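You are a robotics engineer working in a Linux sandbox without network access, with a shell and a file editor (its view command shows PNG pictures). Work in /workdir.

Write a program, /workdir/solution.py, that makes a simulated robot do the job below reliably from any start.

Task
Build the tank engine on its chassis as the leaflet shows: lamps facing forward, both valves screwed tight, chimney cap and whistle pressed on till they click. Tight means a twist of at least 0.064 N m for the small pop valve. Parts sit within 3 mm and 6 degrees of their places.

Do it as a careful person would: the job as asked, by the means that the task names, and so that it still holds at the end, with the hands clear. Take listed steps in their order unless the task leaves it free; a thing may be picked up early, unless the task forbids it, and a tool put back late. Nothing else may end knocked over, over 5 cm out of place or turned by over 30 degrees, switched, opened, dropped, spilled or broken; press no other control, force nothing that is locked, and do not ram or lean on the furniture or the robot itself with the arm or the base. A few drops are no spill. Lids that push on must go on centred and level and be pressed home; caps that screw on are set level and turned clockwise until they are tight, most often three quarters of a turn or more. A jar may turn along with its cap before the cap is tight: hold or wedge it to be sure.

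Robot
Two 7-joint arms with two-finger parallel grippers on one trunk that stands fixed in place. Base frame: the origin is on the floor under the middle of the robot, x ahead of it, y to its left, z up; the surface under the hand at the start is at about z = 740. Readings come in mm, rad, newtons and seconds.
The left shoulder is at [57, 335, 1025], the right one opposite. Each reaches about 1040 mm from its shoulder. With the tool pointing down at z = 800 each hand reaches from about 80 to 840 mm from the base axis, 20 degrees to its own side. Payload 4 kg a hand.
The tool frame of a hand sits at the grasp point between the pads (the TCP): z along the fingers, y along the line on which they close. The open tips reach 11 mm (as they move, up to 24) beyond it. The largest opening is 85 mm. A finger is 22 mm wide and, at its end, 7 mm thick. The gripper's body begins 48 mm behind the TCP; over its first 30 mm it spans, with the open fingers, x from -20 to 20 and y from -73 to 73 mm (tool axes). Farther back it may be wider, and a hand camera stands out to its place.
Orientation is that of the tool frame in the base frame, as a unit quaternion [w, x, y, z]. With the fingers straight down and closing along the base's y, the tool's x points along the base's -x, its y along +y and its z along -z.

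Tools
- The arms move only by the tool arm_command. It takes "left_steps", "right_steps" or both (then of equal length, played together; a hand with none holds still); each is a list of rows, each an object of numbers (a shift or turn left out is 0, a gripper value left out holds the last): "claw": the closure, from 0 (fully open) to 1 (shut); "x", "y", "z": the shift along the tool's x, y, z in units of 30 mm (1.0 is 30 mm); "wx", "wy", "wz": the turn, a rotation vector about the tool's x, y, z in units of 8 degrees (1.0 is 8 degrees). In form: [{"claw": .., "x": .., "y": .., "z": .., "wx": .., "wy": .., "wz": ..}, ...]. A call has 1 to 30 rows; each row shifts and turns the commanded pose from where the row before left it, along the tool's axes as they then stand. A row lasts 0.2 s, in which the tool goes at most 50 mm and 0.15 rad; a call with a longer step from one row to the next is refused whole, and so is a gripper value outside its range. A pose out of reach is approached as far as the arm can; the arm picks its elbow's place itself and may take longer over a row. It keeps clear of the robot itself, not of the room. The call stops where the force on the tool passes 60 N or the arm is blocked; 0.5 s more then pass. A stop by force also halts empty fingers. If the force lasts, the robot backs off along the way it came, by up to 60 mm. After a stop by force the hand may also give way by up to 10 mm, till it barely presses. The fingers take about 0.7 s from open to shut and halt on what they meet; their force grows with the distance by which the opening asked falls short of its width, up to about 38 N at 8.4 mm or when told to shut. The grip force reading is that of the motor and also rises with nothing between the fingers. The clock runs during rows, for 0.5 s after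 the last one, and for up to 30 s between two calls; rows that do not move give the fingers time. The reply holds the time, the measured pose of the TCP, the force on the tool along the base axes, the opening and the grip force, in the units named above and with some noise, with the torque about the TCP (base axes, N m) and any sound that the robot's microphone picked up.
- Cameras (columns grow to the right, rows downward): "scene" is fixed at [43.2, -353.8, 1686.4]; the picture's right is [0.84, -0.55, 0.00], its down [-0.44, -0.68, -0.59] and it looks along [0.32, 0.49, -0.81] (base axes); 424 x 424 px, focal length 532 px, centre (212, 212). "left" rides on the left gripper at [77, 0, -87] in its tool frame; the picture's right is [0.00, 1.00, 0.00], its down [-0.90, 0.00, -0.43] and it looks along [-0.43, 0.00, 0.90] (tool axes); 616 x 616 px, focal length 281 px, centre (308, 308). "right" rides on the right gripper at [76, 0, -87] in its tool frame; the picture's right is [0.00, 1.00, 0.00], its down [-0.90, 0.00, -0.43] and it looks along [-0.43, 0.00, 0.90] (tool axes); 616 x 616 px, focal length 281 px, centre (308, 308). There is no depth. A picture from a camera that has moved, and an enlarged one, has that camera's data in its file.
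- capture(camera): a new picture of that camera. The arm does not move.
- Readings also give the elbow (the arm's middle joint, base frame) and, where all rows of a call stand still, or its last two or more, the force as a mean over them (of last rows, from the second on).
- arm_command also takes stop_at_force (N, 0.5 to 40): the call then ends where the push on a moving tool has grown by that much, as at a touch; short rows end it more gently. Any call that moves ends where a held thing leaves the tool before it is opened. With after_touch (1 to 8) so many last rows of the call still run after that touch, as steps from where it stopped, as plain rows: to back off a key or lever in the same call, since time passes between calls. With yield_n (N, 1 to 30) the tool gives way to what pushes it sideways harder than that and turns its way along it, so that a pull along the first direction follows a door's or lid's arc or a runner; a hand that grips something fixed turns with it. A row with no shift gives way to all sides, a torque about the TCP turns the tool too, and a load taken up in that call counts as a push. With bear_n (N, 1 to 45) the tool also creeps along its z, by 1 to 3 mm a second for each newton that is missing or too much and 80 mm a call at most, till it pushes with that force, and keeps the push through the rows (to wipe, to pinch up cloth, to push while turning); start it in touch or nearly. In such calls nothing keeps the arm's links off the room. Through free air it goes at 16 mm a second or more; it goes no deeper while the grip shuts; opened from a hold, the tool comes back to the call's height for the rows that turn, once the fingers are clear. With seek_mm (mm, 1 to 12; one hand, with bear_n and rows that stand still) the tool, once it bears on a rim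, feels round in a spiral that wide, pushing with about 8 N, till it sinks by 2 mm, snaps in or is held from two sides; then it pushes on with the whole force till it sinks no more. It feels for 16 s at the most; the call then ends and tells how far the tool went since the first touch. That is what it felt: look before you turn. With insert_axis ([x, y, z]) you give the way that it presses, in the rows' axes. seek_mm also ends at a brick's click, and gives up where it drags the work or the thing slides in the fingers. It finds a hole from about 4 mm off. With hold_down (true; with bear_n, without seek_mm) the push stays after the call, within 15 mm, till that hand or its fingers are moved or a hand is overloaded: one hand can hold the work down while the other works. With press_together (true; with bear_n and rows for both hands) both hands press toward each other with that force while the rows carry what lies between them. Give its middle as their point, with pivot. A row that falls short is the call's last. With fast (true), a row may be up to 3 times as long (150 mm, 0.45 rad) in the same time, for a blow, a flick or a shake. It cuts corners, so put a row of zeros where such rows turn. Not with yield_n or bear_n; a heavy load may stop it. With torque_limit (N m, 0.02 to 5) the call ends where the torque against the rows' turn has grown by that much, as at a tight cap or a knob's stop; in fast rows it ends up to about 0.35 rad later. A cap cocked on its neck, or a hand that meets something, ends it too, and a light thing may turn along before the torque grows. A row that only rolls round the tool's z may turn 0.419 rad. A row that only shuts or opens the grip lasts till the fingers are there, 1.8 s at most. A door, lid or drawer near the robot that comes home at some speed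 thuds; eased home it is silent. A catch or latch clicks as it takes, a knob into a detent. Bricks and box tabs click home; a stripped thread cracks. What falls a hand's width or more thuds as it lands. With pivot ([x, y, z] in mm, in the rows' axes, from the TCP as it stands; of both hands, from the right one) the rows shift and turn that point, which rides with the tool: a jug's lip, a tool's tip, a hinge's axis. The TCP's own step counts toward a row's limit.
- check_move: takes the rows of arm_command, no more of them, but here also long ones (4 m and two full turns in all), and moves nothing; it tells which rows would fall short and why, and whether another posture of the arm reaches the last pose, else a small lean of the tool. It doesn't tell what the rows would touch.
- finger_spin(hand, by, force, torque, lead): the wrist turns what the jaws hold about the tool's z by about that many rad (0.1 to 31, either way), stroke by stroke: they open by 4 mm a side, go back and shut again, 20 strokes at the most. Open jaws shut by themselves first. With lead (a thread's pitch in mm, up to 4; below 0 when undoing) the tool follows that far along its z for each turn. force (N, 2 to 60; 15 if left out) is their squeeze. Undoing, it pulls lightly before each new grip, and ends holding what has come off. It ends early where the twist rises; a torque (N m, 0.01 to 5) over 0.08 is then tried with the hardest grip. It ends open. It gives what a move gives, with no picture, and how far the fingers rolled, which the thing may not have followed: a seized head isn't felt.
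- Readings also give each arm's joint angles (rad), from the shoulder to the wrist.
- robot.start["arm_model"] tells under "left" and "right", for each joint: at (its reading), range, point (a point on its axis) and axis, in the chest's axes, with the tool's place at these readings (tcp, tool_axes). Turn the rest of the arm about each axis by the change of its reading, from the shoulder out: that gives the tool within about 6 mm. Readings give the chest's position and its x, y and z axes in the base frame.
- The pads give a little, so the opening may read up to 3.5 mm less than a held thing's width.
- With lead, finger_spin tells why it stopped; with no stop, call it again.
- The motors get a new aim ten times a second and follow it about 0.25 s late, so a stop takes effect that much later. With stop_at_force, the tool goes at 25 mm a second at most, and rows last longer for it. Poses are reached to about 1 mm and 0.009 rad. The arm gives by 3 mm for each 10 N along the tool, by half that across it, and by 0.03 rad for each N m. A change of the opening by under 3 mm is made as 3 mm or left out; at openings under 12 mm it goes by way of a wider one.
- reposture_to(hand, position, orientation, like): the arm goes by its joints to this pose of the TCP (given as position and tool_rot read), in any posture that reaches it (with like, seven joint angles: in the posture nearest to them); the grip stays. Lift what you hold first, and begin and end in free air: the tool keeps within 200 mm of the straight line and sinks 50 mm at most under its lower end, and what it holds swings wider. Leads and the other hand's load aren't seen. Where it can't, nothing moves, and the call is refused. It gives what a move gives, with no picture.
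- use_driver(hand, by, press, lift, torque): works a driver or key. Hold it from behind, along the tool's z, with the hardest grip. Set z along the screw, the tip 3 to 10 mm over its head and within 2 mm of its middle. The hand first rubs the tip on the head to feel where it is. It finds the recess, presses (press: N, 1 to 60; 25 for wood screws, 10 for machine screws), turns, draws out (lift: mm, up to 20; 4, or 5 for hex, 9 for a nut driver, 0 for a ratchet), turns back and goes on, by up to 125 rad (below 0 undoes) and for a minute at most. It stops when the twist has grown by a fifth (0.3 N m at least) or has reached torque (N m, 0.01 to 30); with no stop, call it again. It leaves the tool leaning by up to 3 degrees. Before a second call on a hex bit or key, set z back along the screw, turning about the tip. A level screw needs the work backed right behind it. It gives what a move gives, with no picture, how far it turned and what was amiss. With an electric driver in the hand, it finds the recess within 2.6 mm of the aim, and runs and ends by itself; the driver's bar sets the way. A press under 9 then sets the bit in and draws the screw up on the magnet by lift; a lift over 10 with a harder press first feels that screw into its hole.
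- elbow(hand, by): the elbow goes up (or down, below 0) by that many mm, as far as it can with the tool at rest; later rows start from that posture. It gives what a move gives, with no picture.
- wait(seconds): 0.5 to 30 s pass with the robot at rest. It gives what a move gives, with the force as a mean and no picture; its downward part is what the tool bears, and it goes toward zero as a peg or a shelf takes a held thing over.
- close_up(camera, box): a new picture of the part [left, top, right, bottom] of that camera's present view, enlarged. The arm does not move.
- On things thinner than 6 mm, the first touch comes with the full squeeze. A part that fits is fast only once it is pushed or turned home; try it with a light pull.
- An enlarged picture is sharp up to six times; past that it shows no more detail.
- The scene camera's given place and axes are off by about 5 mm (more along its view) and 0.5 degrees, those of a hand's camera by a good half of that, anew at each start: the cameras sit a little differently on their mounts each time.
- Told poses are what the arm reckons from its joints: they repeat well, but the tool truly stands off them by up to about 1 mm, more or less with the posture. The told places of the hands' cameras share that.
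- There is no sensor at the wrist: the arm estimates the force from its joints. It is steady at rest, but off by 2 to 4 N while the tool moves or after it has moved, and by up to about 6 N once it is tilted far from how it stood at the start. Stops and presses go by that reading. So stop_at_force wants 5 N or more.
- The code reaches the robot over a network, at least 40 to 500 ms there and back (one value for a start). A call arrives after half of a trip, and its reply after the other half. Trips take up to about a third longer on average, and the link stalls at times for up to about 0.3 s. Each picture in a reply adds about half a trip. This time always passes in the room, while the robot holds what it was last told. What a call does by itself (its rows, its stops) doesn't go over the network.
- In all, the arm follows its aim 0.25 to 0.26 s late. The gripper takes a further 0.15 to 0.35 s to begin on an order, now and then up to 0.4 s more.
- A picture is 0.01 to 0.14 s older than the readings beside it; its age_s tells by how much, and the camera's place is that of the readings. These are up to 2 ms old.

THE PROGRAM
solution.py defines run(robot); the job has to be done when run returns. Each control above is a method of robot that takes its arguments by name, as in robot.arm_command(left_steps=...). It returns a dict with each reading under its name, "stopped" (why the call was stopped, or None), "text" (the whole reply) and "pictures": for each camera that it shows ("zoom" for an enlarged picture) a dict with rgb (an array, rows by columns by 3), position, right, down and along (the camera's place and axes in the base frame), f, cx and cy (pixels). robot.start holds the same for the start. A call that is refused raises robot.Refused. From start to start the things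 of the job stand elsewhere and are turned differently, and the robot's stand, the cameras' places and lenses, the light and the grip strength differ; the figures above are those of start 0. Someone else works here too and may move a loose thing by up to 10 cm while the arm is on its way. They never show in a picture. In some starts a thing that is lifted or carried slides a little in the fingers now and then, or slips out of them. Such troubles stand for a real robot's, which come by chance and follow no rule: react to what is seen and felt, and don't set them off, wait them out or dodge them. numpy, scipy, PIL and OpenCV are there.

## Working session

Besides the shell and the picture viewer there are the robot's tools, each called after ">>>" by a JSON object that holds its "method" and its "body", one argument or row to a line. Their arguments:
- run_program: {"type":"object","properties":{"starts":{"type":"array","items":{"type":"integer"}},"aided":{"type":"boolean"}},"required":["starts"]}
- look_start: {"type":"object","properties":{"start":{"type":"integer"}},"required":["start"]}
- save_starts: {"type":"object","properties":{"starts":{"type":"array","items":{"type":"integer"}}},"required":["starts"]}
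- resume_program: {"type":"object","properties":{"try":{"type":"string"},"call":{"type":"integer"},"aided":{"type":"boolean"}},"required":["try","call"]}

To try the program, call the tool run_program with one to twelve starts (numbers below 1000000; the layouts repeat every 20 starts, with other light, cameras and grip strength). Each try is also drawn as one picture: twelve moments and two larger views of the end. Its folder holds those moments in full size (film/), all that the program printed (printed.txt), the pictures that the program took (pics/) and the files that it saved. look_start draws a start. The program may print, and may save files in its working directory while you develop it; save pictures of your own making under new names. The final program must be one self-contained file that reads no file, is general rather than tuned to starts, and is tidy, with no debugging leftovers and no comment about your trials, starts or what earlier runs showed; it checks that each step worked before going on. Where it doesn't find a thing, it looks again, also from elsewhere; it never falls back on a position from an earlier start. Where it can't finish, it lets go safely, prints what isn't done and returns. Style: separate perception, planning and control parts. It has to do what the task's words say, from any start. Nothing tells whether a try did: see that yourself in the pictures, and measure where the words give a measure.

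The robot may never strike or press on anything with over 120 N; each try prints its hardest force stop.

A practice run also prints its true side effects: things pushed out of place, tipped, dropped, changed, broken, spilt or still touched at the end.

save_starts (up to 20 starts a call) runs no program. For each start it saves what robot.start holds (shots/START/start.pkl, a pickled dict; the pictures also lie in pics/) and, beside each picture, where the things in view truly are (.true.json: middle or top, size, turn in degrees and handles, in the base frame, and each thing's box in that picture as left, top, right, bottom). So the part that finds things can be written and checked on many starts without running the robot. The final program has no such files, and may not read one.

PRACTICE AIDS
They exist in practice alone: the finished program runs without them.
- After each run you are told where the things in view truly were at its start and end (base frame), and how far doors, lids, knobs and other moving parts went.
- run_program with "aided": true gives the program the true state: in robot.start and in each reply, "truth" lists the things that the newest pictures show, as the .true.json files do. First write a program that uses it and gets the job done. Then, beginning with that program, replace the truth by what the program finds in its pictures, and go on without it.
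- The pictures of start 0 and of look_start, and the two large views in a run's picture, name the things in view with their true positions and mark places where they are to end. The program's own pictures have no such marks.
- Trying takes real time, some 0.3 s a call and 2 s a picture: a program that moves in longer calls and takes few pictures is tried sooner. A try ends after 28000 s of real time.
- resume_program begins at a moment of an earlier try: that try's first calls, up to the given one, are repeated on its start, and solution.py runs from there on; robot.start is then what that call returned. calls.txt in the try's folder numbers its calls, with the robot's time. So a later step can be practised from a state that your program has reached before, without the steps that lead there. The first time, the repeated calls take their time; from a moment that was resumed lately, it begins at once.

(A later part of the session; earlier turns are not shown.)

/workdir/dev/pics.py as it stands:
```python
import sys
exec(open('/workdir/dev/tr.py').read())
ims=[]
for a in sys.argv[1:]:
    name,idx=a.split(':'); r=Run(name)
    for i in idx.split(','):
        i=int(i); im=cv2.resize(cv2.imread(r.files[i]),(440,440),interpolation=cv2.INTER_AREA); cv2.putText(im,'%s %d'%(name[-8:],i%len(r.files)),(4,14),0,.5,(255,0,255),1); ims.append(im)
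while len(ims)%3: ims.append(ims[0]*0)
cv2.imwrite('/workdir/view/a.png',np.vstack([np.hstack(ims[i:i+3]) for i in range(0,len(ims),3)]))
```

>>> {"method": "run_program", "body": {
  "starts": [41,45,47,48,51,52,53,75,76,77,78,79]
}}

```text
start 41: the program ran to its end; ended at 1455 s after 709 calls; force stops 0; side effects: none; picture: runs/041_start41/film.png
truly, at the start (base frame, mm): engine chassis middle [465.0, 200.0, 789.0], turned -90.0 degrees; side tank middle [418.0, 500.0, 772.0], turned -90.0 degrees; filler lid middle [364.0, 530.0, 755.0], turned -90.0 degrees; small sandbox middle [450.0, -60.0, 759.0], turned -87.0 degrees; engine headlamp middle [380.0, 96.0, 758.0], turned 128.0 degrees; side tank middle [478.0, 500.0, 772.0], turned -90.0 degrees; filler lid middle [375.0, 451.0, 755.0], turned -137.0 degrees; small sandbox middle [415.0, -100.0, 759.0], turned -90.0 degrees; engine headlamp middle [371.0, 42.0, 758.0], turned -47.0 degrees; smokebox middle [579.0, -58.0, 792.0], turned 100.0 degrees; engine boiler middle [605.0, 206.0, 795.0], turned -90.0 degrees; chimney middle [473.0, -16.0, 767.0], turned -27.0 degrees; brass dome cover middle [564.0, 8.0, 763.0], turned -48.0 degrees; coal bunker middle [620.0, 525.0, 774.0], turned 0.0 degrees; coal load middle [524.0, 504.0, 758.0], turned -1.0 degrees; engine cab middle [621.0, 378.0, 793.0], turned 0.0 degrees
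truly, at the end (base frame, mm): engine chassis middle [465.0, 201.0, 789.0], turned -90.0 degrees; side tank middle [424.0, 200.0, 845.0], turned -90.0 degrees; filler lid middle [508.0, 156.0, 868.0], turned -124.0 degrees; small sandbox middle [509.0, 85.0, 832.0], turned -90.0 degrees; engine headlamp middle [424.0, 39.0, 831.0], turned -90.0 degrees; side tank middle [508.0, 200.0, 845.0], turned -90.0 degrees; filler lid middle [424.0, 156.0, 868.0], turned -143.0 degrees; small sandbox middle [421.0, 84.0, 832.0], turned 90.0 degrees; engine headlamp middle [507.0, 39.0, 831.0], turned -90.0 degrees; smokebox middle [465.0, 75.0, 865.0], turned -90.0 degrees; engine boiler middle [465.0, 181.0, 868.0], turned -90.0 degrees; chimney middle [466.0, 75.0, 916.0], turned -6.0 degrees; brass dome cover middle [465.0, 156.0, 910.0], turned -56.0 degrees; coal bunker middle [465.0, 345.0, 847.0], turned -90.0 degrees; coal load middle [466.0, 345.0, 874.0], turned -90.0 degrees; engine cab middle [465.0, 293.0, 866.0], turned 90.0 degrees
#709 The engine is built.

start 45: the program ran to its end; ended at 1599 s after 737 calls; force stops 0; side effects: none; picture: runs/041_start45/film.png
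truly, at the start (base frame, mm): engine chassis middle [515.0, 150.0, 789.0], turned -90.0 degrees; side tank middle [468.0, 450.0, 772.0], turned -90.0 degrees; filler lid middle [414.0, 480.0, 755.0], turned -90.0 degrees; small sandbox middle [682.0, -103.0, 759.0], turned -114.0 degrees; engine headlamp middle [687.0, 7.0, 758.0], turned -120.0 degrees; side tank middle [528.0, 450.0, 772.0], turned -90.0 degrees; filler lid middle [414.0, 425.0, 755.0], turned -90.0 degrees; small sandbox middle [411.0, 85.0, 759.0], turned -16.0 degrees; engine headlamp middle [635.0, -47.0, 758.0], turned 152.0 degrees; smokebox middle [599.0, -114.0, 792.0], turned -13.0 degrees; engine boiler middle [655.0, 156.0, 795.0], turned -90.0 degrees; chimney middle [674.0, -145.0, 767.0], turned -79.0 degrees; brass dome cover middle [421.0, -96.0, 763.0], turned -13.0 degrees; coal bunker middle [680.0, 446.0, 774.0], turned -55.0 degrees; coal load middle [592.0, 462.0, 758.0], turned 0.0 degrees; engine cab middle [671.0, 328.0, 793.0], turned 0.0 degrees
truly, at the end (base frame, mm): engine chassis middle [515.0, 150.0, 789.0], turned -90.0 degrees; side tank middle [473.0, 150.0, 845.0], turned -90.0 degrees; filler lid middle [558.0, 106.0, 868.0], turned -109.0 degrees; engine headlamp middle [473.0, -11.0, 831.0], turned -90.0 degrees; side tank middle [557.0, 150.0, 845.0], turned -90.0 degrees; filler lid middle [473.0, 105.0, 868.0], turned -92.0 degrees; small sandbox middle [471.0, 34.0, 832.0], turned -90.0 degrees; smokebox middle [516.0, 25.0, 865.0], turned -90.0 degrees; engine boiler middle [515.0, 131.0, 868.0], turned -90.0 degrees; chimney middle [515.0, 24.0, 916.0], turned -52.0 degrees; brass dome cover middle [515.0, 105.0, 910.0], turned 23.0 degrees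; coal bunker middle [515.0, 295.0, 847.0], turned -90.0 degrees; coal load middle [515.0, 295.0, 874.0], turned -90.0 degrees; engine cab middle [515.0, 243.0, 866.0], turned 90.0 degrees; cab roof middle [515.0, 243.0, 917.0], turned -90.0 degrees; copper chimney cap middle [515.0, 24.0, 934.0], turned 21.0 degrees
#131 right side tank: the side tank is not where it was
#737 The engine is built.

start 47: the program ran to its end; ended at 1539 s after 879 calls; force stops 0; side effects: none; picture: runs/041_start47/film.png
truly, at the start (base frame, mm): engine chassis middle [415.0, 200.0, 789.0], turned -90.0 degrees; side tank middle [368.0, 500.0, 772.0], turned -90.0 degrees; filler lid middle [314.0, 530.0, 755.0], turned -90.0 degrees; small sandbox middle [322.0, 44.0, 759.0], turned -5.0 degrees; engine headlamp middle [459.0, -53.0, 758.0], turned -164.0 degrees; side tank middle [428.0, 500.0, 772.0], turned -90.0 degrees; filler lid middle [328.0, 483.0, 755.0], turned 160.0 degrees; small sandbox middle [519.0, 20.0, 759.0], turned 14.0 degrees; engine headlamp middle [357.0, -73.0, 758.0], turned 73.0 degrees; smokebox middle [547.0, -44.0, 792.0], turned 27.0 degrees; engine boiler middle [555.0, 206.0, 795.0], turned -90.0 degrees; chimney middle [323.0, 183.0, 767.0], turned -120.0 degrees; brass dome cover middle [425.0, -105.0, 763.0], turned -90.0 degrees; coal bunker middle [570.0, 525.0, 774.0], turned 0.0 degrees; coal load middle [493.0, 470.0, 758.0], turned 165.0 degrees; engine cab middle [571.0, 378.0, 793.0], turned 0.0 degrees
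truly, at the end (base frame, mm): engine chassis middle [415.0, 200.0, 789.0], turned -90.0 degrees; side tank middle [373.0, 201.0, 845.0], turned -90.0 degrees; filler lid middle [458.0, 157.0, 868.0], turned -128.0 degrees; small sandbox middle [459.0, 84.0, 832.0], turned -90.0 degrees; engine headlamp middle [457.0, 38.0, 831.0], turned -90.0 degrees; side tank middle [457.0, 200.0, 845.0], turned -90.0 degrees; filler lid middle [373.0, 156.0, 868.0], turned 123.0 degrees; small sandbox middle [371.0, 84.0, 832.0], turned -90.0 degrees; engine headlamp middle [373.0, 38.0, 831.0], turned -91.0 degrees; smokebox middle [416.0, 75.0, 865.0], turned -90.0 degrees; engine boiler middle [415.0, 181.0, 868.0], turned -90.0 degrees; chimney middle [416.0, 74.0, 916.0], turned 160.0 degrees; brass dome cover middle [415.0, 156.0, 910.0], turned -70.0 degrees; coal bunker middle [416.0, 346.0, 847.0], turned -90.0 degrees; coal load middle [416.0, 347.0, 874.0], turned 90.0 degrees; engine cab middle [415.0, 293.0, 866.0], turned 90.0 degrees
#114 right side tank: the side tank slipped out of the fingers
#708 left sandbox: the sandbox slipped out of the fingers
#878 The engine is built.

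start 48: the program ran to its end; ended at 1207 s after 726 calls; force stops 0; side effects: none; picture: runs/041_start48/film.png
truly, at the start (base frame, mm): engine chassis middle [465.0, 150.0, 789.0], turned -90.0 degrees; side tank middle [416.0, 429.0, 772.0], turned 79.0 degrees; filler lid middle [364.0, 480.0, 755.0], turned -90.0 degrees; small sandbox middle [409.0, -159.0, 759.0], turned -4.0 degrees; engine headlamp middle [465.0, -105.0, 758.0], turned -138.0 degrees; side tank middle [478.0, 450.0, 772.0], turned -90.0 degrees; filler lid middle [364.0, 425.0, 755.0], turned -90.0 degrees; small sandbox middle [556.0, 61.0, 759.0], turned -87.0 degrees; engine headlamp middle [402.0, -68.0, 758.0], turned 103.0 degrees; smokebox middle [555.0, -122.0, 792.0], turned -8.0 degrees; engine boiler middle [605.0, 156.0, 795.0], turned -90.0 degrees; chimney middle [419.0, -119.0, 767.0], turned -154.0 degrees; brass dome cover middle [475.0, -155.0, 763.0], turned -90.0 degrees; coal bunker middle [620.0, 475.0, 774.0], turned 0.0 degrees; coal load middle [542.0, 462.0, 758.0], turned 0.0 degrees; engine cab middle [621.0, 328.0, 793.0], turned 0.0 degrees
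truly, at the end (base frame, mm): engine chassis middle [465.0, 150.0, 789.0], turned -90.0 degrees; side tank middle [423.0, 150.0, 845.0], turned -90.0 degrees; filler lid middle [506.0, 106.0, 868.0], turned -108.0 degrees; small sandbox middle [509.0, 33.0, 832.0], turned -90.0 degrees; engine headlamp middle [507.0, -12.0, 831.0], turned -90.0 degrees; side tank middle [507.0, 150.0, 845.0], turned -90.0 degrees; filler lid middle [423.0, 106.0, 868.0], turned -78.0 degrees; small sandbox middle [421.0, 34.0, 832.0], turned 89.0 degrees; engine headlamp middle [423.0, -12.0, 831.0], turned -89.0 degrees; smokebox middle [465.0, 24.0, 865.0], turned -90.0 degrees; engine boiler middle [465.0, 130.0, 868.0], turned -90.0 degrees; chimney middle [465.0, 24.0, 916.0], turned -168.0 degrees; brass dome cover middle [465.0, 104.0, 910.0], turned -81.0 degrees; coal bunker middle [465.0, 295.0, 847.0], turned -90.0 degrees; coal load middle [466.0, 294.0, 874.0], turned -90.0 degrees; engine cab middle [466.0, 242.0, 866.0], turned 90.0 degrees
#106 right side tank: the side tank is not where it was
#726 The engine is built.

start 51: the program ran to its end; ended at 1184 s after 685 calls; force stops 0; side effects: none; picture: runs/041_start51/film.png
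truly, at the start (base frame, mm): engine chassis middle [465.0, 150.0, 789.0], turned -90.0 degrees; side tank middle [418.0, 450.0, 772.0], turned -90.0 degrees; filler lid middle [373.0, 466.0, 755.0], turned -43.0 degrees; small sandbox middle [598.0, -83.0, 759.0], turned 140.0 degrees; engine headlamp middle [557.0, 98.0, 758.0], turned 0.0 degrees; side tank middle [491.0, 485.0, 772.0], turned -85.0 degrees; filler lid middle [364.0, 425.0, 755.0], turned -90.0 degrees; small sandbox middle [628.0, -130.0, 759.0], turned 168.0 degrees; engine headlamp middle [377.0, -48.0, 758.0], turned -13.0 degrees; smokebox middle [478.0, -155.0, 792.0], turned 143.0 degrees; engine boiler middle [605.0, 156.0, 795.0], turned -90.0 degrees; chimney middle [374.0, -9.0, 767.0], turned -42.0 degrees; brass dome cover middle [370.0, 95.0, 763.0], turned 75.0 degrees; coal bunker middle [620.0, 475.0, 774.0], turned 0.0 degrees; coal load middle [542.0, 462.0, 758.0], turned 0.0 degrees; engine cab middle [621.0, 328.0, 793.0], turned 0.0 degrees
truly, at the end (base frame, mm): engine chassis middle [465.0, 150.0, 789.0], turned -90.0 degrees; side tank middle [423.0, 151.0, 845.0], turned -90.0 degrees; filler lid middle [507.0, 106.0, 868.0], turned -74.0 degrees; small sandbox middle [422.0, 34.0, 832.0], turned 90.0 degrees; engine headlamp middle [508.0, -11.0, 831.0], turned -90.0 degrees; side tank middle [508.0, 150.0, 845.0], turned -90.0 degrees; filler lid middle [423.0, 106.0, 868.0], turned -95.0 degrees; small sandbox middle [510.0, 34.0, 832.0], turned -90.0 degrees; engine headlamp middle [424.0, -12.0, 831.0], turned -89.0 degrees; smokebox middle [466.0, 25.0, 865.0], turned -90.0 degrees; engine boiler middle [465.0, 130.0, 868.0], turned -90.0 degrees;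 chimney middle [466.0, 24.0, 916.0], turned -134.0 degrees; brass dome cover middle [466.0, 105.0, 910.0], turned -175.0 degrees; coal bunker middle [466.0, 295.0, 847.0], turned -90.0 degrees; coal load middle [466.0, 295.0, 874.0], turned -90.0 degrees; engine cab middle [466.0, 243.0, 866.0], turned 90.0 degrees
#685 The engine is built.

start 52: the program ran to its end; ended at 1247 s after 710 calls; force stops 0; side effects: none; picture: runs/041_start52/film.png
truly, at the start (base frame, mm): engine chassis middle [515.0, 200.0, 789.0], turned -90.0 degrees; side tank middle [468.0, 500.0, 772.0], turned -90.0 degrees; filler lid middle [600.0, 420.0, 755.0], turned -26.0 degrees; small sandbox middle [413.0, 7.0, 759.0], turned -144.0 degrees; engine headlamp middle [488.0, -46.0, 758.0], turned 73.0 degrees; side tank middle [528.0, 500.0, 772.0], turned -90.0 degrees; filler lid middle [416.0, 416.0, 755.0], turned 28.0 degrees; small sandbox middle [565.0, -56.0, 759.0], turned -6.0 degrees; engine headlamp middle [596.0, -107.0, 758.0], turned -25.0 degrees; smokebox middle [688.0, -60.0, 792.0], turned -113.0 degrees; engine boiler middle [659.0, 197.0, 795.0], turned -70.0 degrees; chimney middle [609.0, -33.0, 767.0], turned 125.0 degrees; brass dome cover middle [509.0, -97.0, 763.0], turned -129.0 degrees; coal bunker middle [670.0, 525.0, 774.0], turned 0.0 degrees; coal load middle [600.0, 500.0, 758.0], turned -14.0 degrees; engine cab middle [685.0, 374.0, 793.0], turned -107.0 degrees
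truly, at the end (base frame, mm): engine chassis middle [515.0, 200.0, 789.0], turned -90.0 degrees; side tank middle [557.0, 200.0, 845.0], turned -90.0 degrees; filler lid middle [474.0, 156.0, 868.0], turned 31.0 degrees; small sandbox middle [559.0, 84.0, 832.0], turned 90.0 degrees; engine headlamp middle [474.0, 38.0, 831.0], turned -88.0 degrees; side tank middle [474.0, 200.0, 845.0], turned -90.0 degrees; small sandbox middle [471.0, 84.0, 832.0], turned -90.0 degrees; engine headlamp middle [557.0, 38.0, 831.0], turned -91.0 degrees; smokebox middle [515.0, 75.0, 865.0], turned -90.0 degrees; engine boiler middle [515.0, 181.0, 868.0], turned -90.0 degrees; chimney middle [515.0, 75.0, 916.0], turned 138.0 degrees; brass dome cover middle [515.0, 155.0, 910.0], turned -112.0 degrees; coal bunker middle [515.0, 345.0, 847.0], turned -90.0 degrees; coal load middle [515.0, 345.0, 874.0], turned -90.0 degrees; engine cab middle [516.0, 293.0, 866.0], turned -90.0 degrees; cab roof middle [516.0, 293.0, 917.0], turned -90.0 degrees
#710 The engine is built.

start 53: the program ran to its end; ended at 1407 s after 773 calls; force stops 0; side effects: none; picture: runs/041_start53/film.png
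truly, at the start (base frame, mm): engine chassis middle [465.0, 150.0, 789.0], turned -90.0 degrees; side tank middle [418.0, 450.0, 772.0], turned -90.0 degrees; filler lid middle [364.0, 480.0, 755.0], turned -90.0 degrees; small sandbox middle [528.0, -160.0, 759.0], turned 82.0 degrees; engine headlamp middle [450.0, -127.0, 758.0], turned -12.0 degrees; side tank middle [478.0, 450.0, 772.0], turned -90.0 degrees; filler lid middle [364.0, 425.0, 755.0], turned -90.0 degrees; small sandbox middle [575.0, -19.0, 759.0], turned -33.0 degrees; engine headlamp middle [377.0, -40.0, 758.0], turned 147.0 degrees; smokebox middle [392.0, -105.0, 792.0], turned -68.0 degrees; engine boiler middle [605.0, 156.0, 795.0], turned -90.0 degrees; chimney middle [488.0, -118.0, 767.0], turned -2.0 degrees; brass dome cover middle [364.0, -172.0, 763.0], turned 32.0 degrees; coal bunker middle [620.0, 475.0, 774.0], turned 0.0 degrees; coal load middle [542.0, 462.0, 758.0], turned 0.0 degrees; engine cab middle [621.0, 328.0, 793.0], turned 0.0 degrees
truly, at the end (base frame, mm): engine chassis middle [465.0, 150.0, 789.0], turned -90.0 degrees; side tank middle [423.0, 151.0, 845.0], turned -90.0 degrees; filler lid middle [506.0, 106.0, 868.0], turned -111.0 degrees; small sandbox middle [509.0, 34.0, 832.0], turned -90.0 degrees; engine headlamp middle [423.0, -12.0, 831.0], turned -89.0 degrees; side tank middle [507.0, 150.0, 845.0], turned -90.0 degrees; filler lid middle [424.0, 106.0, 868.0], turned -86.0 degrees; small sandbox middle [421.0, 34.0, 832.0], turned 90.0 degrees; engine headlamp middle [508.0, -12.0, 831.0], turned -89.0 degrees; smokebox middle [465.0, 25.0, 865.0], turned -90.0 degrees; engine boiler middle [465.0, 131.0, 868.0], turned -90.0 degrees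; chimney middle [466.0, 24.0, 916.0], turned -36.0 degrees; brass dome cover middle [465.0, 106.0, 910.0], turned 60.0 degrees; coal bunker middle [465.0, 295.0, 847.0], turned -90.0 degrees; coal load middle [466.0, 294.0, 874.0], turned -90.0 degrees; engine cab middle [466.0, 243.0, 866.0], turned 90.0 degrees
#213 The rear valve is not on its seat.
#773 The engine is built.

start 75: the program ran to its end; ended at 1074 s after 557 calls; force stops 0; side effects: none; picture: runs/041_start75/film.png
truly, at the start (base frame, mm): engine chassis middle [415.0, 200.0, 789.0], turned -90.0 degrees; side tank middle [368.0, 500.0, 772.0], turned -90.0 degrees; filler lid middle [314.0, 530.0, 755.0], turned -90.0 degrees; small sandbox middle [512.0, 76.0, 759.0], turned -102.0 degrees; engine headlamp middle [330.0, -58.0, 758.0], turned 8.0 degrees; side tank middle [428.0, 500.0, 772.0], turned -90.0 degrees; filler lid middle [484.0, 416.0, 755.0], turned 40.0 degrees; small sandbox middle [365.0, -100.0, 759.0], turned -90.0 degrees; engine headlamp middle [467.0, -36.0, 758.0], turned 21.0 degrees; smokebox middle [520.0, -54.0, 792.0], turned -90.0 degrees; engine boiler middle [555.0, 206.0, 795.0], turned -90.0 degrees; chimney middle [510.0, 19.0, 767.0], turned -98.0 degrees; brass dome cover middle [588.0, -78.0, 763.0], turned -98.0 degrees; coal bunker middle [570.0, 525.0, 774.0], turned 0.0 degrees; coal load middle [492.0, 512.0, 758.0], turned 0.0 degrees; engine cab middle [571.0, 378.0, 793.0], turned 0.0 degrees
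truly, at the end (base frame, mm): engine chassis middle [415.0, 200.0, 789.0], turned -90.0 degrees; side tank middle [373.0, 200.0, 845.0], turned -90.0 degrees; filler lid middle [372.0, 155.0, 868.0], turned -129.0 degrees; small sandbox middle [512.0, 76.0, 759.0], turned -102.0 degrees; engine headlamp middle [330.0, -58.0, 758.0], turned 8.0 degrees; side tank middle [457.0, 200.0, 845.0], turned -90.0 degrees; filler lid middle [457.0, 156.0, 868.0], turned 28.0 degrees; small sandbox middle [365.0, -100.0, 759.0], turned -90.0 degrees; engine headlamp middle [467.0, -36.0, 758.0], turned 21.0 degrees; smokebox middle [415.0, 75.0, 865.0], turned -90.0 degrees; engine boiler middle [415.0, 181.0, 868.0], turned -90.0 degrees; chimney middle [415.0, 75.0, 916.0], turned -106.0 degrees; brass dome cover middle [414.0, 156.0, 910.0], turned -110.0 degrees; coal bunker middle [415.0, 345.0, 847.0], turned -90.0 degrees; coal load middle [415.0, 345.0, 874.0], turned -90.0 degrees; engine cab middle [415.0, 293.0, 866.0], turned 90.0 degrees
#260 front valve: the right arm cannot take the planned grip
#355 dome cover: the right arm cannot take the planned grip
#543 whistle: the right arm cannot take the planned grip
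#557 Not done: dev limit at whistle

start 76: the program ran to its end; ended at 1494 s after 794 calls; force stops 0; side effects: none; picture: runs/041_start76/film.png
truly, at the start (base frame, mm): engine chassis middle [465.0, 250.0, 789.0], turned -90.0 degrees; side tank middle [418.0, 550.0, 772.0], turned -90.0 degrees; filler lid middle [376.0, 571.0, 755.0], turned -39.0 degrees; small sandbox middle [373.0, 126.0, 759.0], turned 118.0 degrees; engine headlamp middle [546.0, -6.0, 758.0], turned -69.0 degrees; side tank middle [478.0, 550.0, 772.0], turned -90.0 degrees; filler lid middle [364.0, 525.0, 755.0], turned -90.0 degrees; small sandbox middle [398.0, -45.0, 759.0], turned 85.0 degrees; engine headlamp middle [633.0, 135.0, 758.0], turned -7.0 degrees; smokebox middle [604.0, 27.0, 792.0], turned -166.0 degrees; engine boiler middle [605.0, 256.0, 795.0], turned -90.0 degrees; chimney middle [461.0, 26.0, 767.0], turned 75.0 degrees; brass dome cover middle [507.0, -4.0, 763.0], turned 94.0 degrees; coal bunker middle [620.0, 575.0, 774.0], turned 0.0 degrees; coal load middle [542.0, 562.0, 758.0], turned 0.0 degrees; engine cab middle [621.0, 428.0, 793.0], turned 0.0 degrees
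truly, at the end (base frame, mm): engine chassis middle [465.0, 250.0, 789.0], turned -90.0 degrees; side tank middle [423.0, 250.0, 845.0], turned -90.0 degrees; filler lid middle [507.0, 206.0, 868.0], turned -69.0 degrees; small sandbox middle [510.0, 135.0, 832.0], turned -90.0 degrees; engine headlamp middle [508.0, 88.0, 831.0], turned -91.0 degrees; side tank middle [508.0, 250.0, 845.0], turned -90.0 degrees; filler lid middle [424.0, 206.0, 868.0], turned -119.0 degrees; small sandbox middle [422.0, 134.0, 832.0], turned 89.0 degrees; engine headlamp middle [424.0, 89.0, 831.0], turned -90.0 degrees; smokebox middle [466.0, 125.0, 865.0], turned -90.0 degrees; engine boiler middle [465.0, 231.0, 868.0], turned -90.0 degrees; chimney middle [466.0, 125.0, 916.0], turned 126.0 degrees; brass dome cover middle [465.0, 206.0, 910.0], turned 102.0 degrees; coal bunker middle [465.0, 396.0, 847.0], turned -90.0 degrees; coal load middle [466.0, 396.0, 874.0], turned -90.0 degrees; engine cab middle [466.0, 343.0, 866.0], turned -90.0 degrees
#120 right side tank: the side tank slipped out of the fingers
#712 right sandbox: the sandbox slipped out of the fingers
#794 The engine is built.

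start 77: the program ran to its end; ended at 99 s after 59 calls; force stops 0; side effects: none; picture: runs/041_start77/film.png
truly, at the start (base frame, mm): engine chassis middle [515.0, 200.0, 789.0], turned -90.0 degrees; side tank middle [468.0, 500.0, 772.0], turned -90.0 degrees; filler lid middle [414.0, 530.0, 755.0], turned -90.0 degrees; small sandbox middle [540.0, -72.0, 759.0], turned 142.0 degrees; engine headlamp middle [417.0, 129.0, 758.0], turned -70.0 degrees; side tank middle [528.0, 500.0, 772.0], turned -90.0 degrees; filler lid middle [416.0, 437.0, 755.0], turned -1.0 degrees; small sandbox middle [412.0, 19.0, 759.0], turned 19.0 degrees; smokebox middle [626.0, -18.0, 792.0], turned -5.0 degrees; engine boiler middle [655.0, 206.0, 795.0], turned -90.0 degrees; chimney middle [631.0, -85.0, 767.0], turned -32.0 degrees; brass dome cover middle [493.0, -105.0, 763.0], turned 20.0 degrees; coal bunker middle [670.0, 525.0, 774.0], turned 0.0 degrees; coal load middle [592.0, 512.0, 758.0], turned 0.0 degrees; engine cab middle [671.0, 378.0, 793.0], turned 0.0 degrees; cab roof middle [735.0, -129.0, 761.0], turned -44.0 degrees
truly, at the end (base frame, mm): engine chassis middle [515.0, 200.0, 789.0], turned -90.0 degrees; side tank middle [468.0, 500.0, 772.0], turned -90.0 degrees; filler lid middle [414.0, 530.0, 755.0], turned -90.0 degrees; small sandbox middle [540.0, -72.0, 759.0], turned 142.0 degrees; engine headlamp middle [417.0, 129.0, 758.0], turned -70.0 degrees; side tank middle [528.0, 500.0, 772.0], turned -90.0 degrees; filler lid middle [416.0, 437.0, 755.0], turned -1.0 degrees; small sandbox middle [412.0, 19.0, 759.0], turned 19.0 degrees; engine headlamp middle [601.0, 97.0, 758.0], turned 158.0 degrees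; smokebox middle [626.0, -18.0, 792.0], turned -5.0 degrees; engine boiler middle [655.0, 206.0, 795.0], turned -90.0 degrees; chimney middle [631.0, -85.0, 767.0], turned -32.0 degrees; brass dome cover middle [493.0, -105.0, 763.0], turned 20.0 degrees; coal bunker middle [670.0, 525.0, 774.0], turned 0.0 degrees; coal load middle [592.0, 512.0, 758.0], turned 0.0 degrees; engine cab middle [671.0, 378.0, 793.0], turned 0.0 degrees
#59         ~^^^^
  File "solution.py", line 2571, in run
    builder.build()
    ~~~~~~~~~~~~~^^
  File "solution.py", line 2552, in build
    self.step()
    ~~~~~~~~~^^
  File "solution.py", line 2709, in step
    try: return _step(self)
                ~~~~~^^^^^^
  File "solution.py", line 2531, in step
    scout.find_bench()
    ~~~~~~~~~~~~~~~~^^
  File "solution.py", line 2138, in find_bench
    scene.board.pose = fit_sheet(BOARD, scene.board.pose, views, scene.bodies()).pose
                                        ^^^^^^^^^^^^^^^^
AttributeError: 'NoneType' object has no attribute 'pose'

start 78: the program ran to its end; ended at 1406 s after 830 calls; force stops 0; side effects: none; picture: runs/041_start78/film.png
truly, at the start (base frame, mm): engine chassis middle [415.0, 200.0, 789.0], turned -90.0 degrees; side tank middle [368.0, 500.0, 772.0], turned -90.0 degrees; filler lid middle [517.0, 436.0, 755.0], turned -59.0 degrees; small sandbox middle [511.0, 29.0, 759.0], turned 12.0 degrees; engine headlamp middle [310.0, 101.0, 758.0], turned -135.0 degrees; side tank middle [428.0, 500.0, 772.0], turned -90.0 degrees; filler lid middle [327.0, 469.0, 755.0], turned 32.0 degrees; small sandbox middle [367.0, -53.0, 759.0], turned 92.0 degrees; engine headlamp middle [333.0, -59.0, 758.0], turned -38.0 degrees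; smokebox middle [520.0, -54.0, 792.0], turned -90.0 degrees; engine boiler middle [555.0, 206.0, 795.0], turned -90.0 degrees; chimney middle [573.0, -75.0, 767.0], turned 8.0 degrees; brass dome cover middle [425.0, -105.0, 763.0], turned -90.0 degrees; coal bunker middle [555.0, 524.0, 774.0], turned -171.0 degrees; coal load middle [492.0, 512.0, 758.0], turned 0.0 degrees; engine cab middle [571.0, 378.0, 793.0], turned 0.0 degrees
truly, at the end (base frame, mm): engine chassis middle [415.0, 200.0, 789.0], turned -90.0 degrees; side tank middle [374.0, 201.0, 845.0], turned -90.0 degrees; filler lid middle [374.0, 157.0, 868.0], turned -61.0 degrees; small sandbox middle [459.0, 84.0, 832.0], turned 90.0 degrees; engine headlamp middle [457.0, 39.0, 831.0], turned -90.0 degrees; side tank middle [457.0, 200.0, 845.0], turned -90.0 degrees; filler lid middle [457.0, 156.0, 868.0], turned 16.0 degrees; small sandbox middle [372.0, 84.0, 832.0], turned 90.0 degrees; engine headlamp middle [374.0, 38.0, 831.0], turned -88.0 degrees; smokebox middle [416.0, 75.0, 865.0], turned -91.0 degrees; engine boiler middle [415.0, 181.0, 868.0], turned -90.0 degrees; chimney middle [416.0, 74.0, 916.0], turned 30.0 degrees; brass dome cover middle [415.0, 156.0, 910.0], turned -66.0 degrees; coal bunker middle [416.0, 345.0, 847.0], turned 90.0 degrees; coal load middle [416.0, 345.0, 874.0], turned -91.0 degrees; engine cab middle [416.0, 293.0, 866.0], turned 90.0 degrees
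#830 The engine is built.

start 79: the program ran to its end; ended at 1529 s after 849 calls; force stops 0; side effects: none; picture: runs/041_start79/film.png
truly, at the start (base frame, mm): engine chassis middle [465.0, 200.0, 789.0], turned -90.0 degrees; side tank middle [422.0, 517.0, 772.0], turned -92.0 degrees; filler lid middle [364.0, 530.0, 755.0], turned -90.0 degrees; small sandbox middle [561.0, -108.0, 759.0], turned -131.0 degrees; engine headlamp middle [366.0, 157.0, 758.0], turned 2.0 degrees; side tank middle [478.0, 500.0, 772.0], turned -90.0 degrees; filler lid middle [375.0, 427.0, 755.0], turned -125.0 degrees; small sandbox middle [415.0, -100.0, 759.0], turned -90.0 degrees; engine headlamp middle [599.0, -93.0, 758.0], turned 89.0 degrees; smokebox middle [526.0, -45.0, 792.0], turned 81.0 degrees; engine boiler middle [605.0, 206.0, 795.0], turned -90.0 degrees; chimney middle [372.0, 68.0, 767.0], turned 153.0 degrees; brass dome cover middle [400.0, -26.0, 763.0], turned 27.0 degrees; coal bunker middle [620.0, 525.0, 774.0], turned 0.0 degrees; coal load middle [534.0, 453.0, 758.0], turned -176.0 degrees; engine cab middle [636.0, 365.0, 793.0], turned -14.0 degrees
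truly, at the end (base frame, mm): engine chassis middle [465.0, 200.0, 789.0], turned -90.0 degrees; side tank middle [423.0, 200.0, 845.0], turned -90.0 degrees; filler lid middle [506.0, 156.0, 868.0], turned -120.0 degrees; small sandbox middle [421.0, 84.0, 832.0], turned -90.0 degrees; engine headlamp middle [424.0, 38.0, 831.0], turned -90.0 degrees; side tank middle [507.0, 200.0, 845.0], turned -90.0 degrees; filler lid middle [423.0, 156.0, 868.0], turned -122.0 degrees; small sandbox middle [509.0, 84.0, 832.0], turned -91.0 degrees; engine headlamp middle [507.0, 38.0, 831.0], turned -91.0 degrees; smokebox middle [465.0, 74.0, 865.0], turned -90.0 degrees; engine boiler middle [465.0, 180.0, 868.0], turned -90.0 degrees; chimney middle [465.0, 74.0, 916.0], turned -107.0 degrees; brass dome cover middle [465.0, 155.0, 910.0], turned 65.0 degrees; coal bunker middle [465.0, 345.0, 847.0], turned -90.0 degrees; coal load middle [466.0, 344.0, 874.0], turned 90.0 degrees; engine cab middle [466.0, 293.0, 866.0], turned -90.0 degrees
#849 The engine is built.
```

```bash
cd /workdir; head -60 runs/041_start77/trace.txt | cut -c1-250; python dev/pics.py 041_start77:0,1,2,3,4,5,6
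```

```text
   #2 arm_ r n15  t4 [335.0 -556.1 1078.4] F [-1 1 -2] q[-0.6 0.1 0.1 1.6 -0.0 1.4 2.0] g 85.2 0.0  
   #4 arm_ l n13  t7 [450.1 527.2 1082.4] F [-0 -1 0] q[-1.0 0.4 -0.9 1.4 0.3 1.5 1.7] g 85.2 0.2  
   #7 arm_ l n8  t10 [488.0 265.8 1082.5] F [0 -1 -0] q[-0.5 0.5 -1.0 1.4 0.4 1.5 1.6] g 85.2 0.0  
   #10 arm_ l n7  t12 [488.3 16.7 1082.3] F [-1 1 -1] q[0.2 0.7 -0.9 1.0 0.5 1.7 1.1] g 85.2 0.1  
  fit[0] fit_sheet board [0, 1, 2] at [545.9 193.1 739.0] d [-9.1 -3.9 0.0] [0.0 -0.0 -0.2] sup 0.41 n1640 
  fit[1] tilted_fit chassis [2, 1, 0] at [512.1 196.6 759.2] d [0.5 1.8 2.9] [2.6 -1.2 1.3] sup 0.52 n1218 
  fit[2] tilted_fit chassis [2, 1] at [614.8 11.9 747.8] d [2.3 2.4 -1.2] [1.8 -1.5 0.8] sup 0.10 n848 
  fit[3] tilted_fit chassis [2, 1] at [617.7 11.4 750.5] d [2.9 -0.5 -2.4] [-0.4 -0.8 0.3] sup 0.09 n863 
  fit[4] tilted_fit chassis [2, 1, 0] at [512.0 193.4 762.1] d [-2.2 -6.2 13.1] [-1.3 -0.4 0.8] sup 0.34 n1195 
  fit[5] tilted_fit chassis [2, 1] at [556.6 0.4 748.3] d [1.5 2.2 -0.7] [1.9 -0.3 1.5] sup 0.10 n914 
  fit[6] tilted_fit chassis [2, 1] at [557.0 -1.6 753.9] d [0.4 -2.0 -1.1] [-0.5 0.6 0.6] sup 0.09 n907 
  fit[7] tilted_fit chassis [2, 1, 0] at [512.4 193.3 763.3] d [0.3 -3.4 4.1] [-2.1 -0.1 0.1] sup 0.35 n1187 
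  read chassis [512.1 196.6 759.2] yaw -90 tilt 1 s0.49 g0.80 m0.89 
find[0] views [0, 2] of 1 NOT [] leads [] 2s
  fit[8] fit_sheet leaflet [0, 1, 2] at [704.0 409.8 739.0] d [-4.9 -3.3 0.0] [-0.0 0.0 2.5] sup 0.16 n854 
   #13 arm_ l n16  t23 [351.8 655.4 1080.9] F [-0 -1 -2] q[-1.1 0.3 -0.4 1.4 0.1 1.5 1.0] g 85.2 0.1  
   #15 arm_ r n7  t25 [388.5 -366.1 1081.8] F [1 -0 1] q[-0.3 0.1 -0.2 1.7 0.0 1.4 2.2] g 85.2 0.2  
   #18 arm_ r n10  t28 [522.1 -15.5 1081.2] F [-1 -0 -0] q[0.7 0.6 0.1 0.9 -0.1 1.7 0.5] g 85.2 0.0  
   #21 arm_ r n15  t32 [335.6 -555.9 1076.7] F [0 1 -1] q[-0.1 0.1 0.7 1.7 -0.1 1.4 0.5] g 85.2 0.1  
   #23 arm_ l n8  t34 [521.0 416.4 1082.3] F [-1 2 -1] q[-0.6 0.5 -0.6 1.2 0.3 1.5 1.0] g 85.2 0.0  
   #26 arm_ l n17  t38 [311.3 533.3 1082.5] F [0 0 -0] q[-0.9 0.0 -0.2 1.7 0.0 1.4 -0.4] g 85.2 0.0  
  fit[9] fit_sheet board [0, 1, 2, 3, 4, 5, 6] at [549.8 201.9 739.1] d [-5.2 4.9 0.1] [-0.0 0.0 0.5] sup 0.28 n3177 
   #29 arm_ l n14  t49 [510.3 84.3 954.3] F [0 0 0] q[0.2 0.6 -0.5 1.4 0.3 1.2 -2.1] g 85.2 0.1  
   #30 arm_ l n10 stop=8.0 t51 [510.2 85.2 905.1] F [0 1 1] q g 85.2 0.1  
   #33 arm_ l n16  t55 [511.0 86.1 975.7] F [1 1 0] q[0.0 0.7 -0.9 1.3 0.5 1.3 -0.7] g 85.2 0.0  
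   #36 arm_ l n14  t59 [510.7 86.0 964.0] F [1 0 -0] q[-0.1 0.9 -1.2 1.4 0.8 1.5 0.7] g 85.2 0.0  
   #37 arm_ l n12 stop=8.0 t62 [510.9 85.8 905.7] F [1 1 1] q g 85.2 0.0  
   #40 arm_ l n16  t66 [510.2 86.1 976.1] F [1 -0 -0] q[-0.1 1.0 -1.5 1.3 1.0 1.7 2.1] g 85.2 0.1  
  fit[10] calibrate chassis [7, 8, 9, 10] at [514.9 200.3 749.1] d [2.8 3.7 0.1] [0.0 0.0 -0.4] sup 0.67 n1865 ('mount', '[-1.07 -2.00 9.24 -0.22 0.12 0.09]')
   #43 arm_ l n16  t70 [351.6 654.6 1080.3] F [0 -1 0] q[-1.6 0.8 -1.6 1.4 0.8 1.8 1.4] g 85.2 0.1  
   #45 arm_ r n30  t77 [515.2 90.2 954.8] F [0 0 -0] q[0.7 0.8 -0.2 0.9 0.2 1.4 2.7] g 85.2 0.0  
   #46 arm_ r n12 stop=8.0 t80 [514.5 90.4 897.1] F [-0 -1 1] q g 85.2 0.1  
   #49 arm_ r n16  t84 [515.3 90.3 966.7] F [-0 1 -1] q[0.8 0.8 0.1 0.9 -0.1 1.4 1.2] g 85.2 0.0  
   #52 arm_ r n14  t87 [515.2 90.1 954.9] F [-0 0 0] q[0.9 0.8 0.4 0.9 -0.3 1.4 -0.2] g 85.2 0.1  
   #53 arm_ r n12 stop=8.0 t90 [514.7 89.9 896.4] F [0 -0 -1] q g 85.2 0.1  
   #56 arm_ r n16  t94 [514.4 90.3 967.0] F [-1 -0 -0] q[1.0 0.9 0.7 0.9 -0.5 1.5 -1.7] g 85.2 0.2  
  fit[11] calibrate chassis [11, 12, 13, 14] at [515.3 199.0 749.0] d [0.5 -1.3 -0.0] [0.1 0.0 0.4] sup 0.67 n1950 ('mount', '[-0.05 -1.99 -6.26 -0.01 -0.07 0.02]')
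   #59 arm_ r n17  t99 [337.2 -557.1 1077.8] F [0 1 -1] q[0.4 0.2 1.3 1.7 -0.2 1.4 -1.4] g 85.2 0.1  
** Traceback (most recent call last):
  File "solution.py", line 2676, in guarded
    try: f(*a)
         ~^^^^
  File "solution.py", line 2571, in run
    builder.build()
    ~~~~~~~~~~~~~^^
  File "solution.py", line 2552, in build
    self.step()
    ~~~~~~~~~^^
  File "solution.py", line 2709, in step
    try: return _step(self)
                ~~~~~^^^^^^
  File "solution.py", line 2531, in step
    scout.find_bench()
    ~~~~~~~~~~~~~~~~^^
  File "solution.py", line 2138, in find_bench
    scene.board.pose = fit_sheet(BOARD, scene.board.pose, views, scene.bodies()).pose
                                        ^^^^^^^^^^^^^^^^
AttributeError: 'NoneType' object has no attribute 'pose'

cpu 17
```

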